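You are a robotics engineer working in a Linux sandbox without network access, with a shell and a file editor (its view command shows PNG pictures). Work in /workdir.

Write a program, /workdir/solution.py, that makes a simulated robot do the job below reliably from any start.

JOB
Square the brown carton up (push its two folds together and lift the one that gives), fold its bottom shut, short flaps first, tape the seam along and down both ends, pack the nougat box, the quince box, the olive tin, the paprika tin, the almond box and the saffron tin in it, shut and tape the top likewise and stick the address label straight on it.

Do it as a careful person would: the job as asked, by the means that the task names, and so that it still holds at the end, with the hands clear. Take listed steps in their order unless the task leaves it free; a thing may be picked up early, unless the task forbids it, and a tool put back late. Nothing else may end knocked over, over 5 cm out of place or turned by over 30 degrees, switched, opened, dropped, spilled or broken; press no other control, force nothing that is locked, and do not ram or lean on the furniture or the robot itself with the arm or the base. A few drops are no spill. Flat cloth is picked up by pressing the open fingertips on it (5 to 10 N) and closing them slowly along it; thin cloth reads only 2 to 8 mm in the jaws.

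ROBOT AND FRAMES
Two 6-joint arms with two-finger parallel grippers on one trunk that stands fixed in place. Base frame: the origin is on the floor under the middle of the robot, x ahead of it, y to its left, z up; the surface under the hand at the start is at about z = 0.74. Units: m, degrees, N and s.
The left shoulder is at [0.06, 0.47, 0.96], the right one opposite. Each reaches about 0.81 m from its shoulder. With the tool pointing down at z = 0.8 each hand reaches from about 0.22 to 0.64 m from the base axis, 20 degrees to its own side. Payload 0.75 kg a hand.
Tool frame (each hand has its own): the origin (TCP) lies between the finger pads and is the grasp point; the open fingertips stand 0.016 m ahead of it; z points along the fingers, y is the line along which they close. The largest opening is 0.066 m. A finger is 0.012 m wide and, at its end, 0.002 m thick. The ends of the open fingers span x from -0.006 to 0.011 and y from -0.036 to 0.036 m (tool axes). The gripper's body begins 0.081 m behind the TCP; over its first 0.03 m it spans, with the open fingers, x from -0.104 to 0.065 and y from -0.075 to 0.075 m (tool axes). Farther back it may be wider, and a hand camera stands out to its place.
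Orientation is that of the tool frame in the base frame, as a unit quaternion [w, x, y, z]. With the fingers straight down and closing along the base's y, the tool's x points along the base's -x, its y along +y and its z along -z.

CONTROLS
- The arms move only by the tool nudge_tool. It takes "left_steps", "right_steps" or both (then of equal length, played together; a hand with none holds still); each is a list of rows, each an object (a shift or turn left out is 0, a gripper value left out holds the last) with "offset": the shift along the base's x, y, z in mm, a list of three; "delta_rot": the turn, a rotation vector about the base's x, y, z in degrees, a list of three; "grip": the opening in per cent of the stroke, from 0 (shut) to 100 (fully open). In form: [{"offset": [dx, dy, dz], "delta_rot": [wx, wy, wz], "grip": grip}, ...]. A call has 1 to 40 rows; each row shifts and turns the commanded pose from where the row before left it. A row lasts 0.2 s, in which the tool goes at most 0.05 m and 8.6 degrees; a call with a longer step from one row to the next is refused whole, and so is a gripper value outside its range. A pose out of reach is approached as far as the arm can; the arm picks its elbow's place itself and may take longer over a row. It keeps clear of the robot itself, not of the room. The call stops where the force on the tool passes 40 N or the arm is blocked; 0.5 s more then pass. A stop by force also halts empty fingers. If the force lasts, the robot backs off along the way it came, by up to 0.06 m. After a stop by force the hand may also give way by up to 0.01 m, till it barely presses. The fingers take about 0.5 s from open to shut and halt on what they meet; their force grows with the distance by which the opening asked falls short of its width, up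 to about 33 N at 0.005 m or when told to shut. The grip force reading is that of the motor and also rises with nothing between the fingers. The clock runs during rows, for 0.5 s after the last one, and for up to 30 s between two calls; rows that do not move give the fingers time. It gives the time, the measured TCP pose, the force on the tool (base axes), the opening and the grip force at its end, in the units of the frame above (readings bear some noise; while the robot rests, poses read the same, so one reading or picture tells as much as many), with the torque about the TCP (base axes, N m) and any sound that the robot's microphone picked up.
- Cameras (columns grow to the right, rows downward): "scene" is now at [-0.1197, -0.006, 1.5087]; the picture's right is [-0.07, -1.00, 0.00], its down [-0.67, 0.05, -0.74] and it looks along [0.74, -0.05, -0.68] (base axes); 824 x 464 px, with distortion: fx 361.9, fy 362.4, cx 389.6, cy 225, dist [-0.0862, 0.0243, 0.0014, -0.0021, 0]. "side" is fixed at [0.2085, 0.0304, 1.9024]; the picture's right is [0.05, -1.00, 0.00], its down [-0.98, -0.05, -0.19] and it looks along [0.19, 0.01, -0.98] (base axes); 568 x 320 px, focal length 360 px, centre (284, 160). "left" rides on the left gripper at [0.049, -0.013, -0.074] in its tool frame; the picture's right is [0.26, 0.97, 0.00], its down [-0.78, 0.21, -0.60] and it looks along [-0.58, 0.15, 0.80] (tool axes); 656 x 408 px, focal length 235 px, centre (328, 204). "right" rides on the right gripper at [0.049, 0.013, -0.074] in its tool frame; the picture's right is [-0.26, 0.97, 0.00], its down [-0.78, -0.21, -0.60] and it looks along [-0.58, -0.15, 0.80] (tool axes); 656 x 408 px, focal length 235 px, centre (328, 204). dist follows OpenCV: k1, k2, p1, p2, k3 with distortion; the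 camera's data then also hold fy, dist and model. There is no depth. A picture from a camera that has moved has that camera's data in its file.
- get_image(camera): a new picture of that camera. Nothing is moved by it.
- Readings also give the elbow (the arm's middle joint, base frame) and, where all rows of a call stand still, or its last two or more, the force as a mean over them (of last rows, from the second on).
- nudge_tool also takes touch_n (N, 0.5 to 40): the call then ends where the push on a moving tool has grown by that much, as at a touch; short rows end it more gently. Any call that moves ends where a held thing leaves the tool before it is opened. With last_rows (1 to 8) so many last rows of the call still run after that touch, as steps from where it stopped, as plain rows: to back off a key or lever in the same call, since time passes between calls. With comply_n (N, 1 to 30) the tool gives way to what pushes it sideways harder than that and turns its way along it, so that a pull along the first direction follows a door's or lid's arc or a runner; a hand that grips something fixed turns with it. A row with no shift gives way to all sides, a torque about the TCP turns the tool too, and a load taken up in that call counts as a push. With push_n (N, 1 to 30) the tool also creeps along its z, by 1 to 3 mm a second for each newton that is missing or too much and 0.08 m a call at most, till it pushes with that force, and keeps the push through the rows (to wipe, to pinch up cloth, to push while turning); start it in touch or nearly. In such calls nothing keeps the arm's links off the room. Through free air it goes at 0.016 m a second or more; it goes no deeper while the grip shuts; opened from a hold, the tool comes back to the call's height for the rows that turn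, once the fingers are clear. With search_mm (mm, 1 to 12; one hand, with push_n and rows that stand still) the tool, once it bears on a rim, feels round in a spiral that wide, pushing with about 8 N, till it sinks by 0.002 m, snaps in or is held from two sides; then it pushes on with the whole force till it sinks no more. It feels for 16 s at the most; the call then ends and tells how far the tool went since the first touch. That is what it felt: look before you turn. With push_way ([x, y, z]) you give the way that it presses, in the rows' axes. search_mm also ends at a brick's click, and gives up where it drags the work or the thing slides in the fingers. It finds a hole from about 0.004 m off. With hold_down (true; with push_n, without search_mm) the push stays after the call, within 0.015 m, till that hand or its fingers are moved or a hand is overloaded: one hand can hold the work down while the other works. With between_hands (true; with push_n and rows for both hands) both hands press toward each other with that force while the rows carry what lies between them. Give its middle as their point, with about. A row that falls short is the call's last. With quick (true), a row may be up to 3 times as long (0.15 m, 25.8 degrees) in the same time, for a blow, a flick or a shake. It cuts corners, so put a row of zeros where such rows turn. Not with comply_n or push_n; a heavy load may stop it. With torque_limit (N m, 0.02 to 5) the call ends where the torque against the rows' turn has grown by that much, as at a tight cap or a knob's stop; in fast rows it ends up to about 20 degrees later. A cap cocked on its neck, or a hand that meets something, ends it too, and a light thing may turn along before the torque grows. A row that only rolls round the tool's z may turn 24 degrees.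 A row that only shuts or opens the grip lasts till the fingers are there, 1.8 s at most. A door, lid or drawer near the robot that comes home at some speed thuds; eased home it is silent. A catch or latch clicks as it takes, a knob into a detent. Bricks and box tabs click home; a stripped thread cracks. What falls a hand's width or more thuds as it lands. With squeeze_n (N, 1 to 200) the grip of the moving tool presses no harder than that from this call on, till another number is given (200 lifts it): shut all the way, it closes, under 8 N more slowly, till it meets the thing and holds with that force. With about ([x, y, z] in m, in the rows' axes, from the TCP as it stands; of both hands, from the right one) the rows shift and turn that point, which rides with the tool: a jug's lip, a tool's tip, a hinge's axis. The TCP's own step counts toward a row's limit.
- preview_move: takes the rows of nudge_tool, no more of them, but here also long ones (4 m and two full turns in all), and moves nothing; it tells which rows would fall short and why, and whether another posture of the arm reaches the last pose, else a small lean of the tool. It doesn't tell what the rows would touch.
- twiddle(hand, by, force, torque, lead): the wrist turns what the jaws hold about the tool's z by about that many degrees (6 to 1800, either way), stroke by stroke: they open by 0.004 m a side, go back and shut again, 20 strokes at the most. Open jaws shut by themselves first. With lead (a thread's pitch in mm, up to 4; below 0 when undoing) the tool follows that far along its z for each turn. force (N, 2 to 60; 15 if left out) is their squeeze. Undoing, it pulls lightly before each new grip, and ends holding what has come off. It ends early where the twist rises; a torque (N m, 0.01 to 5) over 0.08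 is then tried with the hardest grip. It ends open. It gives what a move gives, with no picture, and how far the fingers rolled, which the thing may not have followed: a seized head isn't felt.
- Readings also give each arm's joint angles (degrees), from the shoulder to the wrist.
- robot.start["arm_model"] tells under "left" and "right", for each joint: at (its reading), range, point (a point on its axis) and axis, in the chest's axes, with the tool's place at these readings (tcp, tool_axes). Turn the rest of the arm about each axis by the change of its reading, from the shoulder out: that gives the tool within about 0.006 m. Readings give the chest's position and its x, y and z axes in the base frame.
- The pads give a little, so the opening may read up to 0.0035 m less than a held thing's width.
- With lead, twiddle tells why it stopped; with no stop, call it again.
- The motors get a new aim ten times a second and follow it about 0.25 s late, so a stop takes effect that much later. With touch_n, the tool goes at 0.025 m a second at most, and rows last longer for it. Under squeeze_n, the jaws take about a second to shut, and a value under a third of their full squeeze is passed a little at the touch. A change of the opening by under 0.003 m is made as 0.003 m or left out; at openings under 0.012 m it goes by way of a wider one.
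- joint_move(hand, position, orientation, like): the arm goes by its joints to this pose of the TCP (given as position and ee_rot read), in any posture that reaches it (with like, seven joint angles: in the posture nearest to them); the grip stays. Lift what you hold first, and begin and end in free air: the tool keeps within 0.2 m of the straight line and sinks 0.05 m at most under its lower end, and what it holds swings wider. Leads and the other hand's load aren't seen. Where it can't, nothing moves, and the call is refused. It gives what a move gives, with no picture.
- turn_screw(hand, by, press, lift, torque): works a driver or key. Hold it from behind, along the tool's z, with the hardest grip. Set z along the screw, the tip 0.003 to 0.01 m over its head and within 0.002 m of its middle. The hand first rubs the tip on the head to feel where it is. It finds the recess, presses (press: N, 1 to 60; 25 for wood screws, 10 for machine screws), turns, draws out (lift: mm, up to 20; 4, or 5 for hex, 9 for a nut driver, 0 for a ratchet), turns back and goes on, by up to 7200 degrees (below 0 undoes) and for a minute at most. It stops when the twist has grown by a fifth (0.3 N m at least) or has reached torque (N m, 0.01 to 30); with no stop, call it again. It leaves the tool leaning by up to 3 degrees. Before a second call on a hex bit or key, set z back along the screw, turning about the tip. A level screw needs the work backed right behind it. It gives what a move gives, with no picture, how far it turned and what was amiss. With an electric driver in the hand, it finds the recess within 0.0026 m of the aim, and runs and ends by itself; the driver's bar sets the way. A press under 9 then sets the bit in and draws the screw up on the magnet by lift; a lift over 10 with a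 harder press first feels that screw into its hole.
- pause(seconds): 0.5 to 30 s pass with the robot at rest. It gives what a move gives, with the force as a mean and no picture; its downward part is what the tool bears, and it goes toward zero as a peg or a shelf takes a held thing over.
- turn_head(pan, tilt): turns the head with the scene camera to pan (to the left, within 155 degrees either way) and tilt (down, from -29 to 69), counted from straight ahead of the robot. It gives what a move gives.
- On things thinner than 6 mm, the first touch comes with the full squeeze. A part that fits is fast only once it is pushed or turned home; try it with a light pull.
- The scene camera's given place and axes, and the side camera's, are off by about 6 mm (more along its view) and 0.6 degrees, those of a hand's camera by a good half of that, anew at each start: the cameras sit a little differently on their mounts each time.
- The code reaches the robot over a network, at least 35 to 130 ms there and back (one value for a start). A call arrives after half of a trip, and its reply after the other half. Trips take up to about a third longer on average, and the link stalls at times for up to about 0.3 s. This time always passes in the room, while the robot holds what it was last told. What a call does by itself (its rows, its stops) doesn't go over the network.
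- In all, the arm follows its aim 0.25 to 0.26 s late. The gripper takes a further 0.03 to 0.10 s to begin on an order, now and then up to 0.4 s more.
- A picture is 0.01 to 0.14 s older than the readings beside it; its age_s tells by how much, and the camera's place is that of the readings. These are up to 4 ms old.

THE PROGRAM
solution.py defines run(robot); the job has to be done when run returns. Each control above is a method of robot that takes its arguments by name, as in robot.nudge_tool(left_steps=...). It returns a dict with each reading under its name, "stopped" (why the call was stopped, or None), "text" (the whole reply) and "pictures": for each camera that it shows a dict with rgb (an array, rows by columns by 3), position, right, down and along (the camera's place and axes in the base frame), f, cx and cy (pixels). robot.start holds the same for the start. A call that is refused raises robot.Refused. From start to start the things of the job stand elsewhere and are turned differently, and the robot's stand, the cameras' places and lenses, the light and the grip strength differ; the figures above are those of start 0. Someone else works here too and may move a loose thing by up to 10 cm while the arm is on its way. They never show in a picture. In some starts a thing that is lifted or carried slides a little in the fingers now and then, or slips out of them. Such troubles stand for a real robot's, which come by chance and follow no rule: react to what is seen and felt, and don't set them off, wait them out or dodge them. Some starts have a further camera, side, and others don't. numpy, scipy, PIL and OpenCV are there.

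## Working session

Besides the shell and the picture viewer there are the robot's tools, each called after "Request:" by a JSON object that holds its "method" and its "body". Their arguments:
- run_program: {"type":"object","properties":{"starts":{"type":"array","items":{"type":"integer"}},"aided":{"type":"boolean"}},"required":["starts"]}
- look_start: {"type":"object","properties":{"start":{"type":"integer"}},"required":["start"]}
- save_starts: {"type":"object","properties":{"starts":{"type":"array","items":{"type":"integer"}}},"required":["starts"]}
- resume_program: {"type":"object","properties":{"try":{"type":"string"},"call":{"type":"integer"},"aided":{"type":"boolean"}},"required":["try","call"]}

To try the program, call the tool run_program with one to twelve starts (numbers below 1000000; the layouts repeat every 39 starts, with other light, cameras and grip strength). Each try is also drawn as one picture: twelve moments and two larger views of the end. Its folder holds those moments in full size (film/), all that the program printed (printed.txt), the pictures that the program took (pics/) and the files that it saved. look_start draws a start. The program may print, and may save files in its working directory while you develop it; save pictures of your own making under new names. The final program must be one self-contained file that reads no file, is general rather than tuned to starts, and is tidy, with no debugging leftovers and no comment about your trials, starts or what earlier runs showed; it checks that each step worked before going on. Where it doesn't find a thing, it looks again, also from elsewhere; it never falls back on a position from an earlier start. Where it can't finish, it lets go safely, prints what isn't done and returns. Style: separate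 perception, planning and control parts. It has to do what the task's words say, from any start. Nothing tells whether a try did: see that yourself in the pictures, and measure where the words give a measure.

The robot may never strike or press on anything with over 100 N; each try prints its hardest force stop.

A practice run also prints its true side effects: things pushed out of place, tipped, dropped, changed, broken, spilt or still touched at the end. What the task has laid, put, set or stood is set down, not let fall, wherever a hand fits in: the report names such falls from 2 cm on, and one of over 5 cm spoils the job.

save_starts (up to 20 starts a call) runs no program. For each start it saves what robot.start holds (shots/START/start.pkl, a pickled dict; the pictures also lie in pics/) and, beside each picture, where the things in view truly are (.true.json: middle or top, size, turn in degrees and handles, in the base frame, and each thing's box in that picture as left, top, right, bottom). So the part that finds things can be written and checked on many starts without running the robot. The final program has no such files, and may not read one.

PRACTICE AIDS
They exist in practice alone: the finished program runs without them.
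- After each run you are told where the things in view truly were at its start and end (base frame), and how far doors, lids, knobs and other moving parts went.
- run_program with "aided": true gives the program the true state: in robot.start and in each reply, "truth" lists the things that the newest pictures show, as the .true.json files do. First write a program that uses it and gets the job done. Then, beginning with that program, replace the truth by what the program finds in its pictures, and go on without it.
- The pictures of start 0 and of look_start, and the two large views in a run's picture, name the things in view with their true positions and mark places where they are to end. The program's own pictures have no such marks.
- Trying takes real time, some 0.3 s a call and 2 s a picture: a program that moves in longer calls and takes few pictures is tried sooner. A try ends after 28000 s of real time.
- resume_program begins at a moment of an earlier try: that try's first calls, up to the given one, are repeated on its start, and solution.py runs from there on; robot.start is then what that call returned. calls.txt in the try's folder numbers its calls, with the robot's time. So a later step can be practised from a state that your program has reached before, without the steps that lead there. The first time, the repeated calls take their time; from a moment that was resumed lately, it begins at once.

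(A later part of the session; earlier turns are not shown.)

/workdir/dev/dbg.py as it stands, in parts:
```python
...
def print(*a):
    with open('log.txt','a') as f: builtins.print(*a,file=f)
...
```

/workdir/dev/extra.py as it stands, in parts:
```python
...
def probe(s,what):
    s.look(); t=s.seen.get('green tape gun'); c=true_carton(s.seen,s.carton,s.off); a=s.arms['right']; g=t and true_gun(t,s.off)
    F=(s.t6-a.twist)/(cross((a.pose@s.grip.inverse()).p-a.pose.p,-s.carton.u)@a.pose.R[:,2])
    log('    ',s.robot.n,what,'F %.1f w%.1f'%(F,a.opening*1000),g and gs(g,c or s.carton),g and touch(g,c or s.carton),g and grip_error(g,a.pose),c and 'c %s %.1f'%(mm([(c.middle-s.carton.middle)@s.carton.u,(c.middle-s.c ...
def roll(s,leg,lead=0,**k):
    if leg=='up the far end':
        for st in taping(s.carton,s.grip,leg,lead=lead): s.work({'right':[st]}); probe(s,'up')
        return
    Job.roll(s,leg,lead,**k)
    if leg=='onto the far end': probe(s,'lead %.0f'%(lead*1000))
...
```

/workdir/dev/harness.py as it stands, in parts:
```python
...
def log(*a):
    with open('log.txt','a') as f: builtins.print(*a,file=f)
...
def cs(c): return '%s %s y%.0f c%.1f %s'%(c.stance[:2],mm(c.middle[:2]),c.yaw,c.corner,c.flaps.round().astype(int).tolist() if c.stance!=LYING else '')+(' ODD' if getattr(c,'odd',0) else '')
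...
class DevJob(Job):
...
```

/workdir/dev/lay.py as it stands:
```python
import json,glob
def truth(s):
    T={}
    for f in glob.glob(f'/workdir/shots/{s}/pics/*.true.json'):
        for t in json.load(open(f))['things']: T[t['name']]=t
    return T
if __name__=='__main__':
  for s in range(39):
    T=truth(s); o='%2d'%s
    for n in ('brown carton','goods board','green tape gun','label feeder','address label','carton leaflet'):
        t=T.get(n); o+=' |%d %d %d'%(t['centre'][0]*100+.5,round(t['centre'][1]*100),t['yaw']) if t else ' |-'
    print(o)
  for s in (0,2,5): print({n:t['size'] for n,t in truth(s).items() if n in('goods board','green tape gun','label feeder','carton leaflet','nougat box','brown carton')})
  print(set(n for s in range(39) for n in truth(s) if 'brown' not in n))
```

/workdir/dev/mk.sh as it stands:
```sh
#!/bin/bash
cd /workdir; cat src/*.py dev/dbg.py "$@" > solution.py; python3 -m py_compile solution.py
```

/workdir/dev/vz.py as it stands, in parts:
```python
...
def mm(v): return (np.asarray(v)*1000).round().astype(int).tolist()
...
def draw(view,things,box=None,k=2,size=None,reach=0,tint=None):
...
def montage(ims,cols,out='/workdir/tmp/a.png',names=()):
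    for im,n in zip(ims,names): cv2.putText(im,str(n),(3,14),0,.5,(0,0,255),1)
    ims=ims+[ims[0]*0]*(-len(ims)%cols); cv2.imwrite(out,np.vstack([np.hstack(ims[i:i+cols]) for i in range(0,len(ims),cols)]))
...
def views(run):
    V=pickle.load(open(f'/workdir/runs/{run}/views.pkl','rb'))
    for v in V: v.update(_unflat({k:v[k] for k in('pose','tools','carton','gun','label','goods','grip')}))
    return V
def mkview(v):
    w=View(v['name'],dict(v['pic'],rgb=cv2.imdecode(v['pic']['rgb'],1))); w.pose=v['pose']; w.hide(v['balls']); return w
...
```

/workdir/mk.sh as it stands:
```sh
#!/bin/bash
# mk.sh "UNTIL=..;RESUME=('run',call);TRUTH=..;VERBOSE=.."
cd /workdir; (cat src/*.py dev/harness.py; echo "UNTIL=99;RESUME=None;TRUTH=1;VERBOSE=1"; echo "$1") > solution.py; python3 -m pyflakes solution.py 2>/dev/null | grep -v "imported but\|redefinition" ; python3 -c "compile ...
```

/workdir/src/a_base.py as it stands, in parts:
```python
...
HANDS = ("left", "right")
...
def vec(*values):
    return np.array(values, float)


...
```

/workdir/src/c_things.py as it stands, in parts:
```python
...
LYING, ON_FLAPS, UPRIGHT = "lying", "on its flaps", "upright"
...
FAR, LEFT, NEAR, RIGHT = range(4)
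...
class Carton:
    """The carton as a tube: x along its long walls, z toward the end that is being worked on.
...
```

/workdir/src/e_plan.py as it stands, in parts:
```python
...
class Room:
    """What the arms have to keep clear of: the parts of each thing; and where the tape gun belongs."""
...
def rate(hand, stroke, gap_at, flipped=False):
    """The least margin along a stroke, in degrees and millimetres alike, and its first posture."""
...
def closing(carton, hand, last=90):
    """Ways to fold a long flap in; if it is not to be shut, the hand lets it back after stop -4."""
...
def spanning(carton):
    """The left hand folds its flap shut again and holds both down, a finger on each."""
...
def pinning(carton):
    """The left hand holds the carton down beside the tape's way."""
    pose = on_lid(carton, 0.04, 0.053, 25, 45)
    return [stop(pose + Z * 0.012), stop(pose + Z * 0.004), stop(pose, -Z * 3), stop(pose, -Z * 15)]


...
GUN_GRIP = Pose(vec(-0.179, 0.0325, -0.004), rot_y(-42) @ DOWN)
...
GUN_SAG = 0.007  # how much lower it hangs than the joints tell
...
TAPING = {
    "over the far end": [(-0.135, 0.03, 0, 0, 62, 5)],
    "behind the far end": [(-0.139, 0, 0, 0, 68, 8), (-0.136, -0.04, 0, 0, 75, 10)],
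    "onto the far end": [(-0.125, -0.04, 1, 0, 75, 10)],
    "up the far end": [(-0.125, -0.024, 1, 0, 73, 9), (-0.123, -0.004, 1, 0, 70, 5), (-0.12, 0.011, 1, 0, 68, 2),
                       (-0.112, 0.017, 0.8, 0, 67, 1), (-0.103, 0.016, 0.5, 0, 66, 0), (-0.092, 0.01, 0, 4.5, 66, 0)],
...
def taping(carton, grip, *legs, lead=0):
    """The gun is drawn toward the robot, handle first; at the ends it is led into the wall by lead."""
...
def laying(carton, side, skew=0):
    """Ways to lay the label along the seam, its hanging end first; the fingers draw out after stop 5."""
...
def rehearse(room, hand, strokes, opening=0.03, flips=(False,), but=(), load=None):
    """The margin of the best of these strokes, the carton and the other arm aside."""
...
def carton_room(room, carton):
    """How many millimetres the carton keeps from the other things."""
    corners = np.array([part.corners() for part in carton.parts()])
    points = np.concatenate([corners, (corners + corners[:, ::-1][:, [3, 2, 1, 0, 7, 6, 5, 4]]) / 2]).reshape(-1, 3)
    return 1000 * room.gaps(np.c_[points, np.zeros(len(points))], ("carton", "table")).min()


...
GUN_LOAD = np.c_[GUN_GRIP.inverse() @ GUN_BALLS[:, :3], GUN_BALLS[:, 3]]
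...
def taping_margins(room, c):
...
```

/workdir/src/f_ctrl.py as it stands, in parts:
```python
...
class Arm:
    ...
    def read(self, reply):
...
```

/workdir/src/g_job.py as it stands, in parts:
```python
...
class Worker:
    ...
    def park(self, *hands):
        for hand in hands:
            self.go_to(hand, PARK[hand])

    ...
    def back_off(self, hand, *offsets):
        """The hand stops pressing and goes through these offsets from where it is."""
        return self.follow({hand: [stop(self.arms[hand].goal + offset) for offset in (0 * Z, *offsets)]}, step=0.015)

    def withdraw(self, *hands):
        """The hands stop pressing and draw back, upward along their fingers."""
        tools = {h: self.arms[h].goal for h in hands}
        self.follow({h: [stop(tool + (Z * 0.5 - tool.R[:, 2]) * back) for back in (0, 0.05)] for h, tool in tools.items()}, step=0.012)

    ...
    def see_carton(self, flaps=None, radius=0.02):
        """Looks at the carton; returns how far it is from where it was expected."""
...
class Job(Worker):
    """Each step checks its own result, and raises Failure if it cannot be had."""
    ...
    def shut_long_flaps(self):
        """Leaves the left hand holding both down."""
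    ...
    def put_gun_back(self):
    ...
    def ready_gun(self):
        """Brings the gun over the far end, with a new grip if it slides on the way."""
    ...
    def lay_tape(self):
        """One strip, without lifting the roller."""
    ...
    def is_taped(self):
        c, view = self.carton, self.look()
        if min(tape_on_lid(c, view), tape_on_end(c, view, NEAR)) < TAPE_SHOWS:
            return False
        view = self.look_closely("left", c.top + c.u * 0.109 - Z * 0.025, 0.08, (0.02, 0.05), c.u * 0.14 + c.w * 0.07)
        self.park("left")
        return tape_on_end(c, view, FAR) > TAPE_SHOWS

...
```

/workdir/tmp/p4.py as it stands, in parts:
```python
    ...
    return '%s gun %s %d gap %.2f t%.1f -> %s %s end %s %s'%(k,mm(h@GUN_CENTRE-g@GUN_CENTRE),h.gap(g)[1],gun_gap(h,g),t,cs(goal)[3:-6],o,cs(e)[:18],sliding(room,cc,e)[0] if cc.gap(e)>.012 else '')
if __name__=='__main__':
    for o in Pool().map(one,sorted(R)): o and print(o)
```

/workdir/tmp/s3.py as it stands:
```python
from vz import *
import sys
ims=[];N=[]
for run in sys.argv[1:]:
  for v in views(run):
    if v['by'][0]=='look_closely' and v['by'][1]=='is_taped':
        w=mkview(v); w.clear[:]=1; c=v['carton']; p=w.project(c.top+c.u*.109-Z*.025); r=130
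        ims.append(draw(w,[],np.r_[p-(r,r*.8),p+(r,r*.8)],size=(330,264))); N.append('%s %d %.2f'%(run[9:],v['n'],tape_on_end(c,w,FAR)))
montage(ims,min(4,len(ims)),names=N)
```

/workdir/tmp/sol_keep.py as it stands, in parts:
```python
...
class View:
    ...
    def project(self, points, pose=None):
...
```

```bash
cd /workdir && grep -v "abreast\|VISION" runs/114_start172/log.txt | cut -c1-200 | sed 's/  */ /g'
```

```text
== taping the bottom call 216 t462
 233 free F 0.0 w22.3 al -138 sd -5 up -43 p 75 roll -0 yaw 7 roller 20.3 13.9 plate 19.2 shift [1, 1, -2] turn [ 1. -1. 1.] c [-3, 2] 0.2 sh [-1, 1, 1]
 q [35. 46. 34. 52. 82. 90.] grip force 22.0
 235 lead 9 F 1.8 w22.3 al -122 sd -6 up -44 p 76 roll 0 yaw 9 roller 4.9 -2.8 plate 4.2 shift [2, 1, -2] turn [ 3. -1. 1.] c [-3, 2] 0.2 sh [-5, 0, 2]
 237 lead 14 F 3.5 w22.5 al -125 sd -6 up -40 p 75 roll -1 yaw 9 roller 7.9 -0.2 plate 7.4 shift [2, 1, -2] turn [ 3. -0. 3.] c [-3, 2] 0.2 sh [-5, 2, -1]
 239 lead 15 F 2.8 w22.5 al -124 sd -6 up -40 p 76 roll -1 yaw 9 roller 6.5 -1.3 plate 6.2 shift [2, 2, -2] turn [ 3. -0. 2.] c [-3, 2] 0.2 sh [-5, 2, -2]
 241 up F 2.4 w22.7 al -123 sd -4 up -27 p 73 roll -2 yaw 6 roller 4.5 -0.4 plate 4.8 shift [1, 1, -1] turn [1. 1. 4.] c [-3, 2] 0.2 sh [-5, 3, 3]
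 243 up F 2.9 w22.7 al -121 sd 2 up -6 p 71 roll -3 yaw 4 roller 2.4 -1.5 plate 6.3 shift [2, 1, -1] turn [4. 1. 3.] c [-3, 2] 0.2 sh [-4, 1, 1]
 245 up F -0.7 w22.5 al -112 sd 5 up 8 p 70 roll -3 yaw 2 roller -8.1 -9.7 plate -1.0 shift [2, 2, -1] turn [4. 1. 3.] c [-3, 2] 0.2 sh [-2, 0, 1]
 247 up F -0.5 w22.5 al -106 sd 6 up 12 p 68 roll -3 yaw -0 roller -15.0 -14.8 plate -6.5 shift [3, 1, -2] turn [4. 2. 3.] c [-3, 2] 0.2 sh [-1, 0, 3]
 249 up F -0.4 w22.5 al -101 sd 5 up 12 p 66 roll -2 yaw -3 roller -21.0 -18.1 plate -12.0 shift [3, 1, -1] turn [2. 1. 3.] c [-3, 2] 0.2 sh [0, 0, 1]
 251 up F 2.2 w22.5 al -97 sd 7 up 13 p 65 roll -3 yaw -1 roller -24.1 -23.0 plate -14.5 shift [2, 1, -1] turn [3. 1. 2.] c [-3, 2] 0.2 sh [1, 0, -4]
 taped False lid 0.21 near 0.24 far 0.00
 span True [3, 0] c89.4 90 90
 339 free F 0.0 w22.3 al -138 sd -2 up -39 p 75 roll -1 yaw 11 roller 21.4 11.9 plate 20.8 shift [0, 2, -2] turn [3. 0. 2.] c [-3, 3] 0.6 sh [2, 1, -1]
 q [35. 45. 34. 51. 81. 92.] grip force 22.3
 341 lead 9 F 3.8 w22.5 al -126 sd -3 up -39 p 74 roll -1 yaw 8 roller 8.6 1.5 plate 7.5 shift [1, 1, -2] turn [0. 1. 4.] c [-3, 3] 0.5 sh [-2, 0, -3]
 343 up F 3.8 w22.5 al -124 sd 1 up -25 p 73 roll -3 yaw 11 roller 7.4 -1.9 plate 8.3 shift [1, 1, -2] turn [4. 2. 3.] c [-3, 3] 0.5 sh [-3, 1, -1]
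 345 up F 3.3 w22.7 al -122 sd 4 up -6 p 70 roll -4 yaw 4 roller 3.2 -0.2 plate 7.2 shift [1, 1, -1] turn [1. 4. 4.] c [-3, 3] 0.5 sh [-3, 2, 1]
 347 up F 0.4 w22.7 al -112 sd 10 up 8 p 69 roll -5 yaw 3 roller -8.1 -10.8 plate -0.3 shift [2, 1, -2] turn [4. 4. 3.] c [-3, 3] 0.5 sh [1, 1, 0]
 349 up F -0.3 w22.7 al -107 sd 8 up 14 p 67 roll -4 yaw 0 roller -14.0 -14.1 plate -4.4 shift [2, 1, -2] turn [2. 4. 4.] c [-3, 3] 0.6 sh [1, 1, 0]
 351 up F -0.1 w22.7 al -99 sd 11 up 14 p 66 roll -5 yaw 0 roller -21.6 -21.8 plate -11.7 shift [1, 1, -2] turn [4. 4. 3.] c [-3, 3] 0.6 sh [1, 0, 0]
 353 up F 1.8 w22.7 al -95 sd 12 up 14 p 65 roll -5 yaw -0 roller -26.4 -26.2 plate -16.1 shift [1, 1, -2] turn [3. 4. 4.] c [-3, 3] 0.6 sh [2, 1, -6]
 taped False lid 0.21 near 0.22 far 0.00
 span True [3, -1] c89.4 90 90
 433 free F 0.0 w22.3 al -138 sd -7 up -41 p 75 roll -0 yaw 9 roller 21.3 13.5 plate 20.4 shift [-1, 2, -1] turn [1. 0. 2.] c [-3, 3] 0.7 sh [1, 0, 2]
 q [36. 47. 31. 50. 82. 94.] grip force 21.4
 435 lead 9 F 2.9 w22.3 al -124 sd -9 up -43 p 75 roll 1 yaw 7 roller 6.2 -0.1 plate 4.9 shift [-1, 1, -2] turn [-1. 0. 2.] c [-3, 3] 0.7 sh [-3, 0, 3]
 437 lead 14 F 3.8 w22.5 al -123 sd -5 up -39 p 76 roll -1 yaw 11 roller 7.0 -2.2 plate 6.8 shift [0, 1, -2] turn [3. 1. 3.] c [-3, 3] 0.7 sh [-3, 0, -2]
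 439 lead 15 F 3.9 w22.7 al -123 sd -3 up -39 p 76 roll -2 yaw 11 roller 7.3 -2.4 plate 7.3 shift [-1, 1, -2] turn [3. 2. 3.] c [-3, 3] 0.7 sh [-5, 2, -2]
 441 up F 2.5 w22.9 al -124 sd 1 up -27 p 73 roll -4 yaw 9 roller 6.7 -0.8 plate 7.2 shift [1, 1, -2] turn [3. 5. 4.] c [-3, 3] 0.7 sh [-4, 4, 2]
 443 up F 2.0 w22.9 al -123 sd 7 up -8 p 70 roll -5 yaw 6 roller 4.6 -0.4 plate 8.5 shift [-1, 1, -2] turn [4. 5. 5.] c [-3, 3] 0.7 sh [-5, 1, 5]
 445 up F 0.5 w22.9 al -114 sd 10 up 8 p 69 roll -5 yaw 1 roller -6.5 -7.4 plate 1.2 shift [1, 1, -2] turn [2. 5. 4.] c [-3, 3] 0.7 sh [-1, 1, 2]
 447 up F -0.3 w22.7 al -106 sd 10 up 12 p 69 roll -5 yaw 1 roller -14.8 -15.8 plate -5.9 shift [1, 1, -2] turn [3. 5. 3.] c [-3, 3] 0.7 sh [-2, 0, 3]
 449 up F -0.1 w22.7 al -102 sd 11 up 13 p 66 roll -5 yaw -1 roller -18.9 -18.1 plate -9.2 shift [1, 0, -2] turn [3. 5. 3.] c [-3, 3] 0.7 sh [-2, 0, 1]
 451 up F 2.2 w22.7 al -98 sd 11 up 13 p 65 roll -5 yaw -0 roller -23.1 -22.7 plate -13.0 shift [1, 0, -2] turn [3. 5. 3.] c [-3, 3] 0.7 sh [-1, 1, -5]
 taped False lid 0.21 near 0.21 far 0.01
 span True [2, 0] c89.4 90 90
 547 free F 0.0 w22.3 al -140 sd -4 up -38 p 75 roll -0 yaw 9 roller 22.7 14.7 plate 22.2 shift [-1, 2, -1] turn [ 2. -0. 2.] c [-3, 2] 0.4 sh [0, -1, -2]
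 q [36. 44. 36. 50. 80. 92.] grip force 22.2
 549 lead 9 F 3.7 w22.5 al -125 sd 0 up -39 p 75 roll -1 yaw 11 roller 8.8 -0.7 plate 8.5 shift [0, 1, -2] turn [3. 0. 3.] c [-3, 2] 0.4 sh [-3, -2, -3]
 551 lead 12 F 3.6 w22.7 al -123 sd 3 up -37 p 76 roll -3 yaw 11 roller 7.1 -2.2 plate 7.4 shift [0, 1, -2] turn [4. 2. 3.] c [-3, 2] 0.4 sh [-4, 0, -5]
 553 lead 14 F 4.1 w22.7 al -124 sd 3 up -36 p 76 roll -4 yaw 11 roller 8.0 -1.4 plate 8.4 shift [0, 1, -1] turn [3. 3. 4.] c [-3, 2] 0.4 sh [-5, 2, -5]
 555 up F 3.4 w22.9 al -125 sd 4 up -24 p 74 roll -5 yaw 10 roller 8.0 -0.8 plate 9.3 shift [1, 0, -1] turn [4. 4. 4.] c [-3, 2] 0.4 sh [-7, 3, -2]
 557 up F 2.9 w22.9 al -122 sd 8 up -5 p 71 roll -5 yaw 4 roller 2.8 -1.0 plate 7.3 shift [1, 0, 0] turn [3. 5. 4.] c [-3, 2] 0.4 sh [-6, 1, -1]
 559 up F -0.1 w22.7 al -112 sd 11 up 10 p 70 roll -5 yaw 1 roller -8.8 -9.5 plate -0.9 shift [1, 1, -1] turn [2. 5. 4.] c [-3, 2] 0.4 sh [-2, 0, -2]
 561 up F -0.4 w22.7 al -106 sd 14 up 15 p 69 roll -6 yaw 1 roller -14.1 -15.5 plate -4.5 shift [2, 1, -2] turn [5. 5. 4.] c [-3, 2] 0.4 sh [-2, 0, 0]
 563 up F -0.4 w22.7 al -101 sd 14 up 14 p 66 roll -6 yaw -0 roller -19.7 -19.5 plate -9.5 shift [2, 1, -1] turn [4. 5. 4.] c [-3, 2] 0.4 sh [-2, 0, 0]
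 565 up F 1.9 w22.7 al -98 sd 15 up 14 p 65 roll -6 yaw -1 roller -23.2 -22.6 plate -12.6 shift [1, 0, -1] turn [4. 5. 4.] c [-3, 2] 0.4 sh [-1, 0, -6]
== end call 609 t1057
cpu 39
```

```bash
cd /workdir && ls runs/113_start172 | head; sed -n '226,240p' runs/113_start172/calls.txt | cut -c1-260; ls *.md notes* dev 2>/dev/null
```

```text
calls.txt
film
film.png
log.txt
pics
printed.txt
snaps.pkl
solution.py
views.pkl
226 481.1 s nudge_tool
227 482.4 s joint_move
228 487.5 s nudge_tool
229 488.4 s nudge_tool
230 489.2 s nudge_tool
231 490.0 s nudge_tool
232 490.0 s get_image
233 491.6 s nudge_tool
234 491.7 s get_image
235 494.3 s nudge_tool
236 494.4 s get_image
237 496.1 s nudge_tool
238 496.9 s nudge_tool
239 497.7 s nudge_tool
240 501.3 s nudge_tool
dev:
ana.py
calfit.py
camfit.py
crop.py
dbg.py
dry.py
dry_extra.py
ed.py
extra.py
harness.py
kin.py
lay.py
lg.sh
lib0.py
lib1.py
mk.sh
mock.py
mont.py
p.sh
st.py
top.py
vis0.py
vz.py
```

```bash
cd /workdir && export PYTHONPATH=dev:tmp:$PYTHONPATH OMP_NUM_THREADS=1; cat >> dev/extra.py <<'EOF'
def press_on(s,legs,*a):
    s.t6=s.arms['right'].twist
    if legs[0]!='onto the far end': return Job.press_on(s,legs,*a)
    probe(s,'free')
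    for lead in (.009,.015,.021,.027,.033,.012): s.roll(legs[0],lead)
    return .012
def tape(s):
    s.ready_gun(); s.lay_tape(); s.back_off("left", s.carton.w * 0.04 + Z * 0.04); s.park("left"); s.put_gun_back(); s.see_carton(radius=0.04); s.is_taped()
DevJob.press_on=press_on; DevJob.tape=tape
EOF
./mk.sh "UNTIL=5;RESUME=('113_start172',216);TRUTH=0;VERBOSE=1
$(cat dev/extra.py)"
```

```text
(no output)
```

Request:
{"method": "resume_program", "body": {"try": "114_start172", "call": 216, "aided": true}}

```text
start 172: the program ran to its end; ended at 576 s after 89 calls; force stops 0; side effects: none; picture: runs/115_start172/film.png
truly, at the start (base frame, m): brown carton middle [0.449, 0.137, 0.742], turned -103.0 degrees; nougat box middle [0.313, 0.413, 0.762], turned 88.0 degrees; brown carton inside top [0.408, 0.147, 0.813], turned -103.0 degrees; quince box middle [0.391, 0.359, 0.767], turned 88.0 degrees; olive tin middle [0.395, 0.463, 0.765], turned 88.0 degrees; paprika tin middle [0.471, 0.346, 0.77], turned 88.0 degrees; almond box middle [0.474, 0.46, 0.768], turned 88.0 degrees; saffron tin middle [0.537, 0.401, 0.762], turned 88.0 degrees; address label middle [0.395, -0.37, 0.815], turned -122.0 degrees; brown carton back bottom flap middle [0.335, 0.021, 0.751], turned to 0.0 degrees (shut 90.0, open 0.0); brown carton back wall middle [0.417, 0.001, 0.751], turned to 178.0 degrees (shut 90.0, open 0.0); brown carton front bottom flap middle [0.368, 0.157, 0.742], turned to 0.0 degrees (shut 90.0, open 0.0); brown carton left bottom flap middle [0.38, 0.19, 0.748], turned to 0.0 degrees (shut 90.0, open 0.0); brown carton back top flap middle [0.498, -0.018, 0.751], turned to 0.0 degrees (shut 90.0, open 0.0); brown carton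 left wall middle [0.457, 0.171, 0.748], turned to 2.0 degrees (shut 90.0, open 0.0); goods board middle [0.413, 0.41, 0.745], turned 88.0 degrees
truly, at the end (base frame, m): brown carton middle [0.305, -0.004, 0.859], turned -141.0 degrees; nougat box middle [0.313, 0.413, 0.762], turned 88.0 degrees; brown carton inside top [0.351, -0.06, 0.901], turned -141.0 degrees; quince box middle [0.391, 0.359, 0.767], turned 88.0 degrees; olive tin middle [0.395, 0.463, 0.765], turned 88.0 degrees; paprika tin middle [0.471, 0.346, 0.77], turned 88.0 degrees; almond box middle [0.474, 0.46, 0.768], turned 88.0 degrees; saffron tin middle [0.537, 0.401, 0.762], turned 88.0 degrees; address label middle [0.395, -0.37, 0.815], turned -122.0 degrees; label feeder middle [0.427, -0.39, 0.777], turned -122.0 degrees; goods board middle [0.413, 0.41, 0.745], turned 88.0 degrees; brown carton right bottom flap middle [0.295, -0.105, 0.903], turned to 90.0 degrees (shut 90.0, open 0.0); green tape gun middle [0.417, -0.23, 0.769], turned 15.0 degrees; brown carton right wall middle [0.267, -0.127, 0.859], turned to 89.4 degrees (shut 90.0, open 0.0); brown carton back wall middle [0.395, -0.116, 0.859], turned to 90.6 degrees (shut 90.0, open 0.0); brown carton back bottom flap middle [0.373, -0.088, 0.907], turned to 90.3 degrees (shut 90.0, open 0.0)
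truly, parts that move: brown carton back bottom flap turns from 90 (shut) to 0 (open) degrees: 0 at the start, 0 to 90.8 on the way, 90.3 at the end; brown carton back wall turns from 90 (shut) to 0 (open) degrees: 178 at the start, 90.5 to 178 on the way, 90.6 at the end; brown carton front bottom flap turns from 90 (shut) to 0 (open) degrees: 0 at the start, 0 to 90.7 on the way, 90.3 at the end; brown carton left bottom flap turns from 90 (shut) to 0 (open) degrees: 0 at the start, 0 to 95.9 on the way, 90 at the end; brown carton back top flap turns from 90 (shut) to 0 (open) degrees: 0 at the start, 0 to 0 on the way, 0 at the end; brown carton left wall turns from 90 (shut) to 0 (open) degrees: 2 at the start, 2 to 89.4 on the way, 89.4 at the end; brown carton right bottom flap turns from 90 (shut) to 0 (open) degrees: 95.6 at the start, 90 to 96.6 on the way, 90 at the end; brown carton right wall turns from 90 (shut) to 0 (open) degrees: 89.5 at the start, 89.4 to 89.5 on the way, 89.4 at the end
```

```bash
cd /workdir && grep " F \|taped\|!\|rror" runs/115_start172/log.txt | cut -c1-200 | sed 's/  */ /g'
```

```text
 237 free F 0.0 w22.3 al -137 sd -4 up -45 p 75 roll -1 yaw 10 roller 20.8 12.0 plate 19.6 shift [0, 2, -1] turn [ 2. -0. 3.] c [-3, 2] 0.2 sh [0, 2, 3]
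 239 lead 9 F 2.2 w22.5 al -124 sd -7 up -46 p 76 roll 0 yaw 9 roller 6.4 -1.3 plate 5.2 shift [0, 1, -1] turn [ 1. -0. 3.] c [-3, 2] 0.2 sh [-4, 1, 3]
 241 lead 15 F 3.5 w22.9 al -124 sd 2 up -43 p 76 roll -4 yaw 12 roller 8.5 -1.9 plate 8.0 shift [0, 1, -1] turn [4. 3. 4.] c [-3, 2] 0.2 sh [-6, 2, 0]
 243 lead 21 F 4.6 w23.1 al -123 sd 6 up -44 p 77 roll -6 yaw 13 roller 7.9 -3.2 plate 7.8 shift [1, 1, 0] turn [5. 5. 5.] c [-3, 2] 0.2 sh [-7, 3, 0]
 245 lead 27 F 5.3 w23.7 al -125 sd 4 up -43 p 76 roll -5 yaw 8 roller 7.3 0.5 plate 6.7 shift [2, 1, 0] turn [0. 5. 7.] c [-3, 2] 0.2 sh [-6, 1, -1]
 247 lead 33 F 6.0 w23.9 al -124 sd 0 up -43 p 76 roll -4 yaw 5 roller 5.5 1.0 plate 4.9 shift [2, 3, 1] turn [-2. 4. 8.] c [-3, 2] 0.2 sh [-5, 1, -2]
 249 lead 12 F 0.1 w22.7 al -124 sd 34 up -49 p 76 roll -13 yaw 8 roller 6.7 -0.2 plate 5.0 shift [4, 1, 2] turn [ 3. 13. 4.] c [-3, 2] 0.2 sh [-1, 1, 5]
 251 up F -0.6 w22.7 al -123 sd 34 up -34 p 75 roll -13 yaw 8 roller 5.8 -1.4 plate 5.8 shift [5, 0, 0] turn [ 5. 13. 3.] c [-3, 2] 0.2 sh [-1, 1, 6]
 253 up F 2.4 w22.7 al -122 sd 34 up -14 p 71 roll -13 yaw 3 roller 1.8 -0.4 plate 4.8 shift [4, 1, 0] turn [ 3. 13. 4.] c [-3, 2] 0.2 sh [-4, 1, 7]
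 255 up F 1.2 w22.7 al -120 sd 33 up 6 p 68 roll -13 yaw -2 roller -2.0 -0.7 plate 6.1 shift [4, 1, 1] turn [ 3. 13. 4.] c [-3, 2] 0.2 sh [-4, 2, 3]
 257 up F 0.5 w22.7 al -112 sd 34 up 12 p 67 roll -13 yaw -2 roller -10.3 -8.6 plate -0.1 shift [5, 0, 1] turn [ 3. 13. 4.] c [-3, 2] 0.2 sh [-4, 2, 2]
 259 up F 0.8 w22.7 al -106 sd 36 up 14 p 64 roll -13 yaw -4 roller -16.3 -13.2 plate -4.5 shift [5, 0, 0] turn [ 3. 13. 4.] c [-3, 2] 0.2 sh [-3, 1, -2]
 261 up F 3.8 w22.9 al -105 sd 35 up 15 p 63 roll -13 yaw -4 roller -17.2 -14.0 plate -4.6 shift [5, 1, 1] turn [ 3. 13. 5.] c [-3, 2] 0.2 sh [-2, 1, -6]
 taped False lid 0.11 near 0.29 far 0.00
```

```bash
cd /workdir && export PYTHONPATH=dev:tmp:$PYTHONPATH OMP_NUM_THREADS=1; python3 tmp/s3.py 114_start172 115_start172; grep -rn "tape" /workdir/start0/pics/*.json 2>/dev/null | head -3; ls start0 start0/pics; ls tmp | tr '\n' ' ' | cut -c1-1500
```

```text
start0:
pics

start0/pics:
000_left.json
000_left.png
000_right.json
000_right.png
000_scene.json
000_scene.png
000_side.json
000_side.png
a.png b.png c.png c1.py cal_017_start17_left.pkl cal_017_start17_right.pkl cal_017_start3_left.pkl cal_017_start3_right.pkl col.py cr.py cr2.py e.py e1.py e2.py e3.py e4.py e5.py e6.py errs.pkl exp1.py exp2.py f.py f1.py f2.py f3.py f4.py f5.py f6.py g1.py g2.py g3.py gh.py gh2.py h1.py h2.py h3.py j1.py j2.py j3.py j4.py j5.py j6.py j7.py j8.py j9.py k.py k1.py k10.py k2.py k3.py k4.py k5.py k6.py k7.py k8.py k9.py l1.py l2.py l3.py l4.py m0.png m1.png m1.py m10.py m2.py m3.py m4.py m5.py m6.py m7.py m8.py m9.py n1.py n2.py n3.py n4.py o.txt o1 o2 ov_left.png ov_right.png p1.py p2.py p3.py p4.py pl.py pm.py pr.py pr2.py q1.py q2.py q3.py r1.py r2.py rooms.pkl rooms.py s1.py s1a.pkl s1b.pkl s2.py s3.py scan.py scan2.py skip.txt sol_keep.py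 steps.py su.py sum.py t.py t1.py t2.py t3.py to.py u1.py u2.py u3.py u4.py v1.py v2.py v3.py w1.py 
```

View /workdir/tmp/a.png

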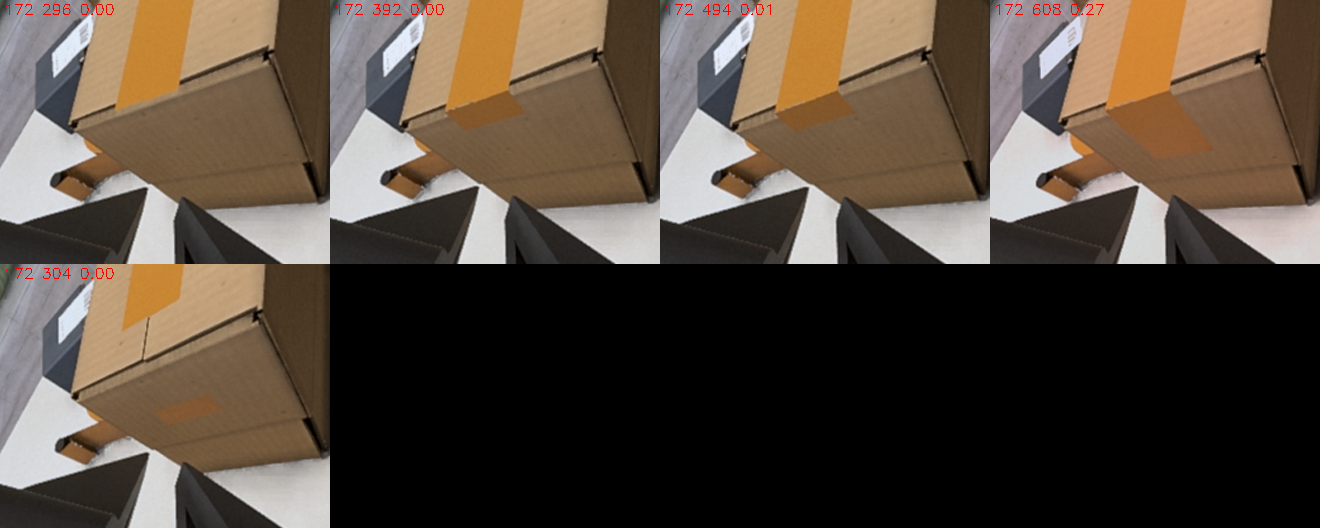

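```bash
cd /workdir && export PYTHONPATH=dev:tmp:$PYTHONPATH OMP_NUM_THREADS=1; head -12 tmp/m1.py; sed -n '120,212p' src/a_base.py
```

```text
from vz import *
from multiprocessing import Pool
R=rooms()
def marg(room,carton,c):
    o=[carton_room(room,c)]
    pop, squeeze = popping(c), squeezing(c, [(a, 0, 0) for a in (45, 90, 135)])
    for hand in HANDS:
        o.append(rehearse(room, hand, [pop[hand][1:4] + squeeze[hand]], 0.066, but=("table",)))
    o.append(4 + rehearse(room, "right", [stroke[:3] for stroke in standing_up(c.opened(), c.opened())]))
    return np.round(o).astype(int).tolist()
def one(k):
    room,c,g=R[k]; c=c.moved((*c.numbers[:2], wrap(c.yaw + 90) - 90)); goal=squaring_place(room,c)

    def towards(self, other, part):
        turn = from_rotvec(to_rotvec(other.R @ self.R.T) * part)
        return Pose(self.p + (other.p - self.p) * part, turn @ self.R)


UPPER_ARM, FOREARM, HAND_LENGTH, ELBOW_SKEW = 0.3058, 0.300, 0.1997, 11.28
SHOULDER = {"left": vec(0.06, 0.47, 0.96), "right": vec(0.06, -0.47, 0.96)}
MIRROR = {"left": -1, "right": 1}
JOINT_RANGE = np.array([[-175, 175], [-104, 70], [2, 178], [-175, 175], [-105, 126], [-175, 175]], float)
JOINT_SLACK = vec(0, 0, 0, 0, 0, 7)  # a roll that falls so far short does no harm
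WRIST_TO_TOOL = np.array([[0, 0, 1], [0, 1, 0], [-1, 0, 0]], float)
TIP = 0.016
DOWN = frame(-Z, y=Y)


def arm_chain(hand, q):
    """The tool's pose, the elbow, the wrist and the six joint axes."""
    m = MIRROR[hand]
    R1 = rot_z(m * q[0])
    R2 = R1 @ rot_y(q[1] + ELBOW_SKEW - 90)
    R3 = R2 @ rot_y(q[2] - ELBOW_SKEW)
    R4 = R3 @ rot_x(m * q[3])
    R6 = R4 @ rot_y(q[4]) @ rot_x(m * q[5])
    elbow = SHOULDER[hand] + R2[:, 0] * UPPER_ARM
    wrist = elbow + R3[:, 0] * FOREARM
    axes = np.array([m * Z, R1[:, 1], R1[:, 1], m * R3[:, 0], R4[:, 1], m * R6[:, 0]])
    return Pose(wrist + R6[:, 0] * HAND_LENGTH, R6 @ WRIST_TO_TOOL), elbow, wrist, axes


def forward(hand, q):
    return arm_chain(hand, q)[0]


def inverse(hand, pose, near=None):
    """Joint angles for a pose (elbow up), continuing from `near`; None out of reach."""
    m = MIRROR[hand]
    d = pose.p - pose.R[:, 2] * HAND_LENGTH - SHOULDER[hand]
    span = norm(d)
    if not 0.1 < span < UPPER_ARM + FOREARM - 1e-4:
        return None
    swing = atan2d(d[1], d[0])
    bend = np.degrees(np.arccos((span ** 2 - UPPER_ARM ** 2 - FOREARM ** 2) / (2 * UPPER_ARM * FOREARM)))
    rise = atan2d(d[2], np.hypot(d[0], d[1])) + atan2d(FOREARM * sind(bend), UPPER_ARM + FOREARM * cosd(bend))
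    M = (rot_z(swing) @ rot_y(bend - rise)).T @ pose.R @ WRIST_TO_TOOL.T
    q = vec(m * swing, 90 - rise - ELBOW_SKEW, bend + ELBOW_SKEW, m * atan2d(M[1, 0], -M[2, 0]),
            np.degrees(np.arccos(np.clip(M[0, 0], -1, 1))), m * atan2d(M[0, 1], M[0, 2]))
    if near is None:
        return q
    flipped = q * vec(1, 1, 1, 1, -1, 1) + vec(0, 0, 0, 180, 0, 180)
    return min((near + wrap(c - near) for c in (q, flipped)), key=lambda c: norm(c - near))


def flip(q):
    """The wrist's other posture for the same pose."""
    return wrap(q * vec(1, 1, 1, 1, -1, 1) + vec(0, 0, 0, 180, 0, 180))


def joint_path(hand, start, end):
    """Even steps by the joints."""
    marks = [forward(hand, start + (end - start) * k / 4) for k in range(5)]
    longest = max(max(np.array(m.gap(n)) / (0.036, 6.5)) for m, n in zip(marks, marks[1:]))
    count = int(np.ceil(max(4 * longest, np.abs(end - start).max() / 9, 1e-6)))
    return [start + (end - start) * (k + 1) / count for k in range(count)]


def joint_margin(q):
    if q is None:
        return -99.0
    return float((np.minimum(q - JOINT_RANGE[:, 0], JOINT_RANGE[:, 1] - q) + JOINT_SLACK).min())


def at_tips(point, R, ahead=TIP):
    """The tool's pose that has the middle between the fingertips at this point."""
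    return Pose(point - R[:, 2] * ahead, R)


@functools.cache
def hand_balls(opening):
    """The hand as balls (x, y, z, radius) in the tool's axes."""
    fingers = [(0.0025, side * (opening / 2 + 0.7 * r - 0.004), z, r) for side in (-1, 1)
               for z, r in zip(np.linspace(0.009, -0.066, 8), np.linspace(0.008, 0.023, 8))]
    rail = [(0, y, -0.1, 0.027) for y in (-0.055, -0.025, 0.025, 0.055)]
    cameras = [(-0.078, 0, -0.105, 0.032), (-0.04, 0, -0.12, 0.022), (0.048, 0, -0.095, 0.021)]
    return np.array(fingers + rail + cameras + [(0, 0, -0.135, 0.038), (0, 0, -0.175, 0.036)])


def arm_balls(hand, q, opening, load=None):
    """The hand, the balls of its load if any, and the arm's links."""
    tool, elbow, wrist, _ = arm_chain(hand, q)
    balls = hand_balls(round(opening, 3)) if load is None else np.r_[hand_balls(round(opening, 3)), load]
    links = np.r_[np.linspace(wrist, elbow, 8), np.linspace(elbow, SHOULDER[hand], 7)[1:]]
    return np.r_[np.c_[tool @ balls[:, :3], balls[:, 3]], np.c_[links, np.full(len(links), 0.045)]]
```

```bash
cd /workdir && export PYTHONPATH=dev:tmp:$PYTHONPATH OMP_NUM_THREADS=1; cat > tmp/s4.py <<'EOF'
from vz import *
from multiprocessing import Pool
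room=Room(); grip=GUN_GRIP-X*GUN_SAG
def far(c,p,s):
    TAPING['x']=[(-0.125,-.04,1,0,p,s)]; return rate('right',taping(c,grip,'x',lead=.015),lambda P:1)[0]
def one(n):
    c=Carton(*n[:3],90,n[3],(85,0,85,0))
    rest=[l for l in TAPING if 'far' not in l and l!='x']
    return n,[far(c,75,10),far(c,79,2),rehearse(room,'right',[taping(c,grip,*rest,lead=.015)],.018,load=GUN_LOAD),
        rehearse(room,"left",[spanning(c)[::7]+pinning(c)[-1:]],.066),*[rehearse(room,h,[s[::4] for s in closing(c,h)],0) for h in HANDS],carton_room(room,c)-10,
        rehearse(room, "right", [stroke[::2] for stroke in laying(c, 1)], 0.008, (True, False)) if c.stance==UPRIGHT else 99]
if __name__=='__main__':
    G=list(itertools.product(np.arange(.31,.42,.015),np.arange(-.15,0,.02),(10,16,22,28,33,39,46,54),(ON_FLAPS,UPRIGHT)))
    o=Pool().map(one,G); pickle.dump(o,open('tmp/s4.pkl','wb'))
    for st in (ON_FLAPS,UPRIGHT):
        for k in (0,1):
            print(st,k)
            for n,m in sorted((r for r in o if r[0][3]==st),key=lambda r:-min(r[1][k],*r[1][2:]))[:7]: print('  ',mm(n[:2]),n[2],np.round(m).astype(int).tolist())
EOF
time python3 tmp/s4.py
```

```text
on its flaps 0
   [355, -50] 33 [17, -99, 17, 28, 27, 34, 47, 99]
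   [385, -90] 33 [17, -99, 18, 18, 19, 28, 55, 99]
   [370, -70] 33 [17, -99, 18, 28, 17, 31, 62, 99]
   [325, -50] 39 [22, -99, 17, 30, 22, 31, 18, 99]
   [340, -70] 39 [22, -99, 16, 24, 23, 28, 33, 99]
   [355, -70] 33 [24, -9, 16, 28, 17, 33, 47, 99]
   [355, -70] 39 [16, -99, 18, 23, 22, 26, 48, 99]
on its flaps 1
   [370, -110] 28 [33, 13, 13, 17, 17, 34, 63, 99]
   [340, -90] 33 [34, 14, 13, 23, 20, 33, 32, 99]
   [325, -90] 39 [33, 12, 13, 14, 15, 29, 18, 99]
   [355, -110] 28 [38, 20, 12, 19, 18, 35, 48, 99]
   [325, -90] 33 [38, 21, 11, 25, 20, 35, 17, 99]
   [340, -110] 33 [38, 20, 11, 12, 22, 32, 32, 99]
   [400, -130] 22 [33, 12, 12, 11, 19, 35, 43, 99]
upright 0
   [370, -30] 33 [17, -99, 15, 20, 18, 31, 62, 21]
   [355, -10] 33 [16, -99, 15, 20, 17, 31, 47, 17]
   [355, -30] 39 [16, -99, 15, 27, 25, 30, 48, 16]
   [385, -50] 33 [18, -99, 15, 20, 19, 31, 55, 18]
   [400, -70] 33 [18, -99, 15, 21, 20, 29, 40, 16]
   [355, -30] 33 [24, -11, 15, 21, 19, 33, 47, 15]
   [370, -50] 39 [16, -99, 15, 23, 26, 30, 63, 15]
upright 1
   [370, -70] 28 [35, 15, 11, 17, 16, 37, 63, 18]
   [415, -110] 22 [34, 14, 10, 13, 12, 35, 28, 24]
   [355, -90] 39 [34, 12, 9, 14, 18, 34, 48, 15]
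   [385, -90] 28 [35, 14, 9, 18, 17, 37, 56, 22]
   [400, -110] 22 [38, 21, 9, 13, 12, 39, 43, 26]
   [385, -110] 33 [34, 12, 9, 11, 24, 36, 55, 17]
   [400, -110] 28 [34, 12, 9, 15, 18, 36, 41, 20]
real	0m6.799s
user	0m12.895s
sys	0m0.043s
```

```bash
cd /workdir && export PYTHONPATH=dev:tmp:$PYTHONPATH OMP_NUM_THREADS=1; python3 - <<'EOF'
s=open('dev/extra.py').read().split("def press_on(s,legs")[0]
open('dev/extra.py','w').write(s)
open('tmp/x1.py','w').write(s+'''
TAPING.update({"over the far end": [(-0.135, 0.03, 0, 0, 62, 2)],
    "behind the far end": [(-0.139, 0, 0, 0, 68, 2), (-0.136, -0.04, 0, 0, 75, 2)],
    "onto the far end": [(-0.125, -0.04, 1, 0, 79, 2)],
    "up the far end": [(-0.125, -0.024, 1, 0, 76, 2), (-0.123, -0.004, 1, 0, 71, 1), (-0.12, 0.011, 1, 0, 68, 0),
                       (-0.112, 0.017, 0.8, 0, 67, 0), (-0.103, 0.016, 0.5, 0, 66, 0), (-0.092, 0.01, 0, 4.5, 66, 0)]})
def tape(s):
    s.withdraw('left'); s.park(*HANDS); s.see_carton(dict.fromkeys((LEFT, RIGHT), (10, 90)), 0.04); s.shut_long_flaps(); log('   F station',cs(s.carton),np.round(list(taping_margins(s.room,s.carton))))
    s.ready_gun(); s.lay_tape(); s.back_off("left", s.carton.w * 0.04 + Z * 0.04); s.park("left"); s.put_gun_back(); s.see_carton(radius=0.04); s.is_taped()
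DevJob.tape=tape
''')
EOF
./mk.sh "UNTIL=5;RESUME=('113_start172',216);TRUTH=0;VERBOSE=1
$(cat tmp/x1.py)"
```

```text
(no output)
```

Request:
{"method": "resume_program", "body": {"try": "115_start172", "call": 216, "aided": true}}

```text
start 172: the program ran to its end; ended at 711 s after 150 calls; force stops 0; side effects: none; picture: runs/116_start172/film.png
truly, at the start (base frame, m): brown carton middle [0.449, 0.137, 0.742], turned -103.0 degrees; nougat box middle [0.313, 0.413, 0.762], turned 88.0 degrees; brown carton inside top [0.408, 0.147, 0.813], turned -103.0 degrees; quince box middle [0.391, 0.359, 0.767], turned 88.0 degrees; olive tin middle [0.395, 0.463, 0.765], turned 88.0 degrees; paprika tin middle [0.471, 0.346, 0.77], turned 88.0 degrees; almond box middle [0.474, 0.46, 0.768], turned 88.0 degrees; saffron tin middle [0.537, 0.401, 0.762], turned 88.0 degrees; address label middle [0.395, -0.37, 0.815], turned -122.0 degrees; brown carton back bottom flap middle [0.335, 0.021, 0.751], turned to 0.0 degrees (shut 90.0, open 0.0); brown carton back wall middle [0.417, 0.001, 0.751], turned to 178.0 degrees (shut 90.0, open 0.0); brown carton front bottom flap middle [0.368, 0.157, 0.742], turned to 0.0 degrees (shut 90.0, open 0.0); brown carton left bottom flap middle [0.38, 0.19, 0.748], turned to 0.0 degrees (shut 90.0, open 0.0); brown carton back top flap middle [0.498, -0.018, 0.751], turned to 0.0 degrees (shut 90.0, open 0.0); brown carton left wall middle [0.457, 0.171, 0.748], turned to 2.0 degrees (shut 90.0, open 0.0); goods board middle [0.413, 0.41, 0.745], turned 88.0 degrees
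truly, at the end (base frame, m): brown carton middle [0.318, 0.0, 0.859], turned -151.0 degrees; nougat box middle [0.313, 0.413, 0.762], turned 88.0 degrees; brown carton inside top [0.353, -0.063, 0.901], turned -151.0 degrees; quince box middle [0.391, 0.359, 0.767], turned 88.0 degrees; olive tin middle [0.395, 0.463, 0.765], turned 88.0 degrees; paprika tin middle [0.471, 0.346, 0.77], turned 88.0 degrees; almond box middle [0.474, 0.46, 0.768], turned 88.0 degrees; saffron tin middle [0.537, 0.401, 0.762], turned 88.0 degrees; address label middle [0.349, -0.373, 0.78], turned -121.0 degrees; label feeder middle [0.428, -0.391, 0.777], turned -121.0 degrees; goods board middle [0.413, 0.41, 0.745], turned 88.0 degrees; green tape gun middle [0.413, -0.23, 0.769], turned 16.0 degrees; brown carton back wall middle [0.388, -0.126, 0.859], turned to 90.3 degrees (shut 90.0, open 0.0); brown carton right bottom flap middle [0.291, -0.098, 0.903], turned to 90.0 degrees (shut 90.0, open 0.0); brown carton back bottom flap middle [0.371, -0.095, 0.907], turned to 90.3 degrees (shut 90.0, open 0.0); brown carton right wall middle [0.26, -0.115, 0.859], turned to 89.7 degrees (shut 90.0, open 0.0)
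truly, parts that move: brown carton back bottom flap turns from 90 (shut) to 0 (open) degrees: 0 at the start, 0 to 91 on the way, 90.3 at the end; brown carton back wall turns from 90 (shut) to 0 (open) degrees: 178 at the start, 89.9 to 178 on the way, 90.3 at the end; brown carton front bottom flap turns from 90 (shut) to 0 (open) degrees: 0 at the start, 0 to 90.9 on the way, 90.3 at the end; brown carton left bottom flap turns from 90 (shut) to 0 (open) degrees: 0 at the start, 0 to 99.1 on the way, 90 at the end; brown carton back top flap turns from 90 (shut) to 0 (open) degrees: 0 at the start, -0.4 to 0 on the way, -0.4 at the end; brown carton left wall turns from 90 (shut) to 0 (open) degrees: 2 at the start, 2 to 90.1 on the way, 89.7 at the end; brown carton right bottom flap turns from 90 (shut) to 0 (open) degrees: 95.6 at the start, 87 to 99.7 on the way, 90 at the end; brown carton right wall turns from 90 (shut) to 0 (open) degrees: 89.5 at the start, 89.4 to 90.1 on the way, 89.7 at the end
```

```bash
cd /workdir && grep " F \| q \|taped\|  ![0-9]\|rror\|ailure" runs/116_start172/log.txt | cut -c1-200 | sed 's/  */ /g'
```

```text
 F station on [354, -68] y29 c92.2 [90, 90, 90, 90] [25. 25. 2. 12. 23. 44.]
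 !256 t558 send stopped in row 6 (right hand): the held thing left the tool; the commanded [-2.2, 1.6, 4.7] [0.8, 0.3, 1.0]
 !279 t593 send stopped in row 6 (right hand): the held thing left the tool; the commanded [-1.6, 2.0, 5.0] [-0.3, 0.0, 1.2]
 309 free F 0.0 w22.3 al -134 sd -6 up -41 p 75 roll -0 yaw 2 roller 13.4 12.0 plate 12.1 shift [1, 2, -1] turn [1. 0. 2.] c [0, 1] 0.8 sh [1, 1, 0]
 q [34. 42. 40. 52. 82. 88.] grip force 21.6
 311 lead 9 F 4.0 w22.7 al -121 sd -5 up -39 p 79 roll -2 yaw 4 roller 2.0 -1.2 plate 3.7 shift [0, 1, -1] turn [2. 1. 3.] c [0, 1] 0.8 sh [-5, 4, -2]
 313 up F 2.4 w22.7 al -122 sd -4 up -26 p 77 roll -2 yaw 3 roller 2.0 -0.7 plate 3.6 shift [1, 2, -2] turn [2. 1. 3.] c [0, 1] 0.8 sh [-7, 3, 1]
 315 up F 3.1 w22.7 al -121 sd -4 up -6 p 71 roll -2 yaw 1 roller 0.9 -0.1 plate 4.5 shift [1, 1, -2] turn [1. 2. 4.] c [0, 1] 0.8 sh [-7, 3, 1]
 317 up F 0.2 w22.5 al -110 sd 5 up 10 p 69 roll -3 yaw 0 roller -10.6 -10.8 plate -2.9 shift [2, 1, -2] turn [2. 2. 3.] c [0, 1] 0.8 sh [0, 0, -1]
 319 up F -1.0 w22.5 al -100 sd 5 up 13 p 69 roll -3 yaw 1 roller -20.3 -21.0 plate -11.6 shift [1, 1, -2] turn [3. 2. 3.] c [0, 1] 0.8 sh [0, 0, 1]
 321 up F -0.4 w22.5 al -94 sd 5 up 13 p 67 roll -3 yaw 0 roller -27.3 -27.6 plate -18.2 shift [1, 0, -2] turn [2. 2. 3.] c [0, 1] 0.8 sh [0, 0, 0]
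 323 up F 2.0 w22.5 al -89 sd 6 up 13 p 67 roll -3 yaw 0 roller -32.1 -32.4 plate -22.7 shift [1, 0, -1] turn [2. 2. 3.] c [0, 1] 0.8 sh [1, 0, -5]
 taped False lid 0.19 near 0.23 far 0.00
```

```bash
cd /workdir && export PYTHONPATH=dev:tmp:$PYTHONPATH OMP_NUM_THREADS=1; python3 - <<'EOF'
from vz import *
ims=[];N=[];last=None
V=views('116_start172')
for i,v in enumerate(V):
    t=v['T'].get('address label'); g=v['T'].get('green tape gun')
    s=t and (mm(t['centre']),t['tilt'])
    if t and s!=last: print(v['n'],v['name'],v['by'][:3],s,g and (mm(g['centre']),g['yaw']),mm(v['tools']['right'].p)); last=s; k=i
for v in V[k-3:k+1]:
    w=mkview(v); w.clear[:]=1; p=w.project(vec(.4,-.3,.8)); r=130
    ims.append(draw(w,[],np.r_[p-(r,r*.8),p+(r,r*.8)] if v['name']=='scene' else (70,0,580,408),size=(330,264))); N.append('%d %s'%(v['n'],v['by'][0]))
montage(ims,4,names=N)
EOF
```

```text
220 scene ['see_carton', 'see_carton', 'tape'] ([395, -370, 815], 0) ([410, -224, 769], 19.0) [330, -469, 1060]
286 right ['look_closely', 'see_gun_closely', 'put_gun_down'] ([395, -370, 815], 1) None [339, -310, 918]
304 scene ['see_gun_in_hand', 'see_gun_in_hand', 'steer'] ([349, -373, 780], 64) ([449, -11, 1096], 28.0) [418, -26, 1121]
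```

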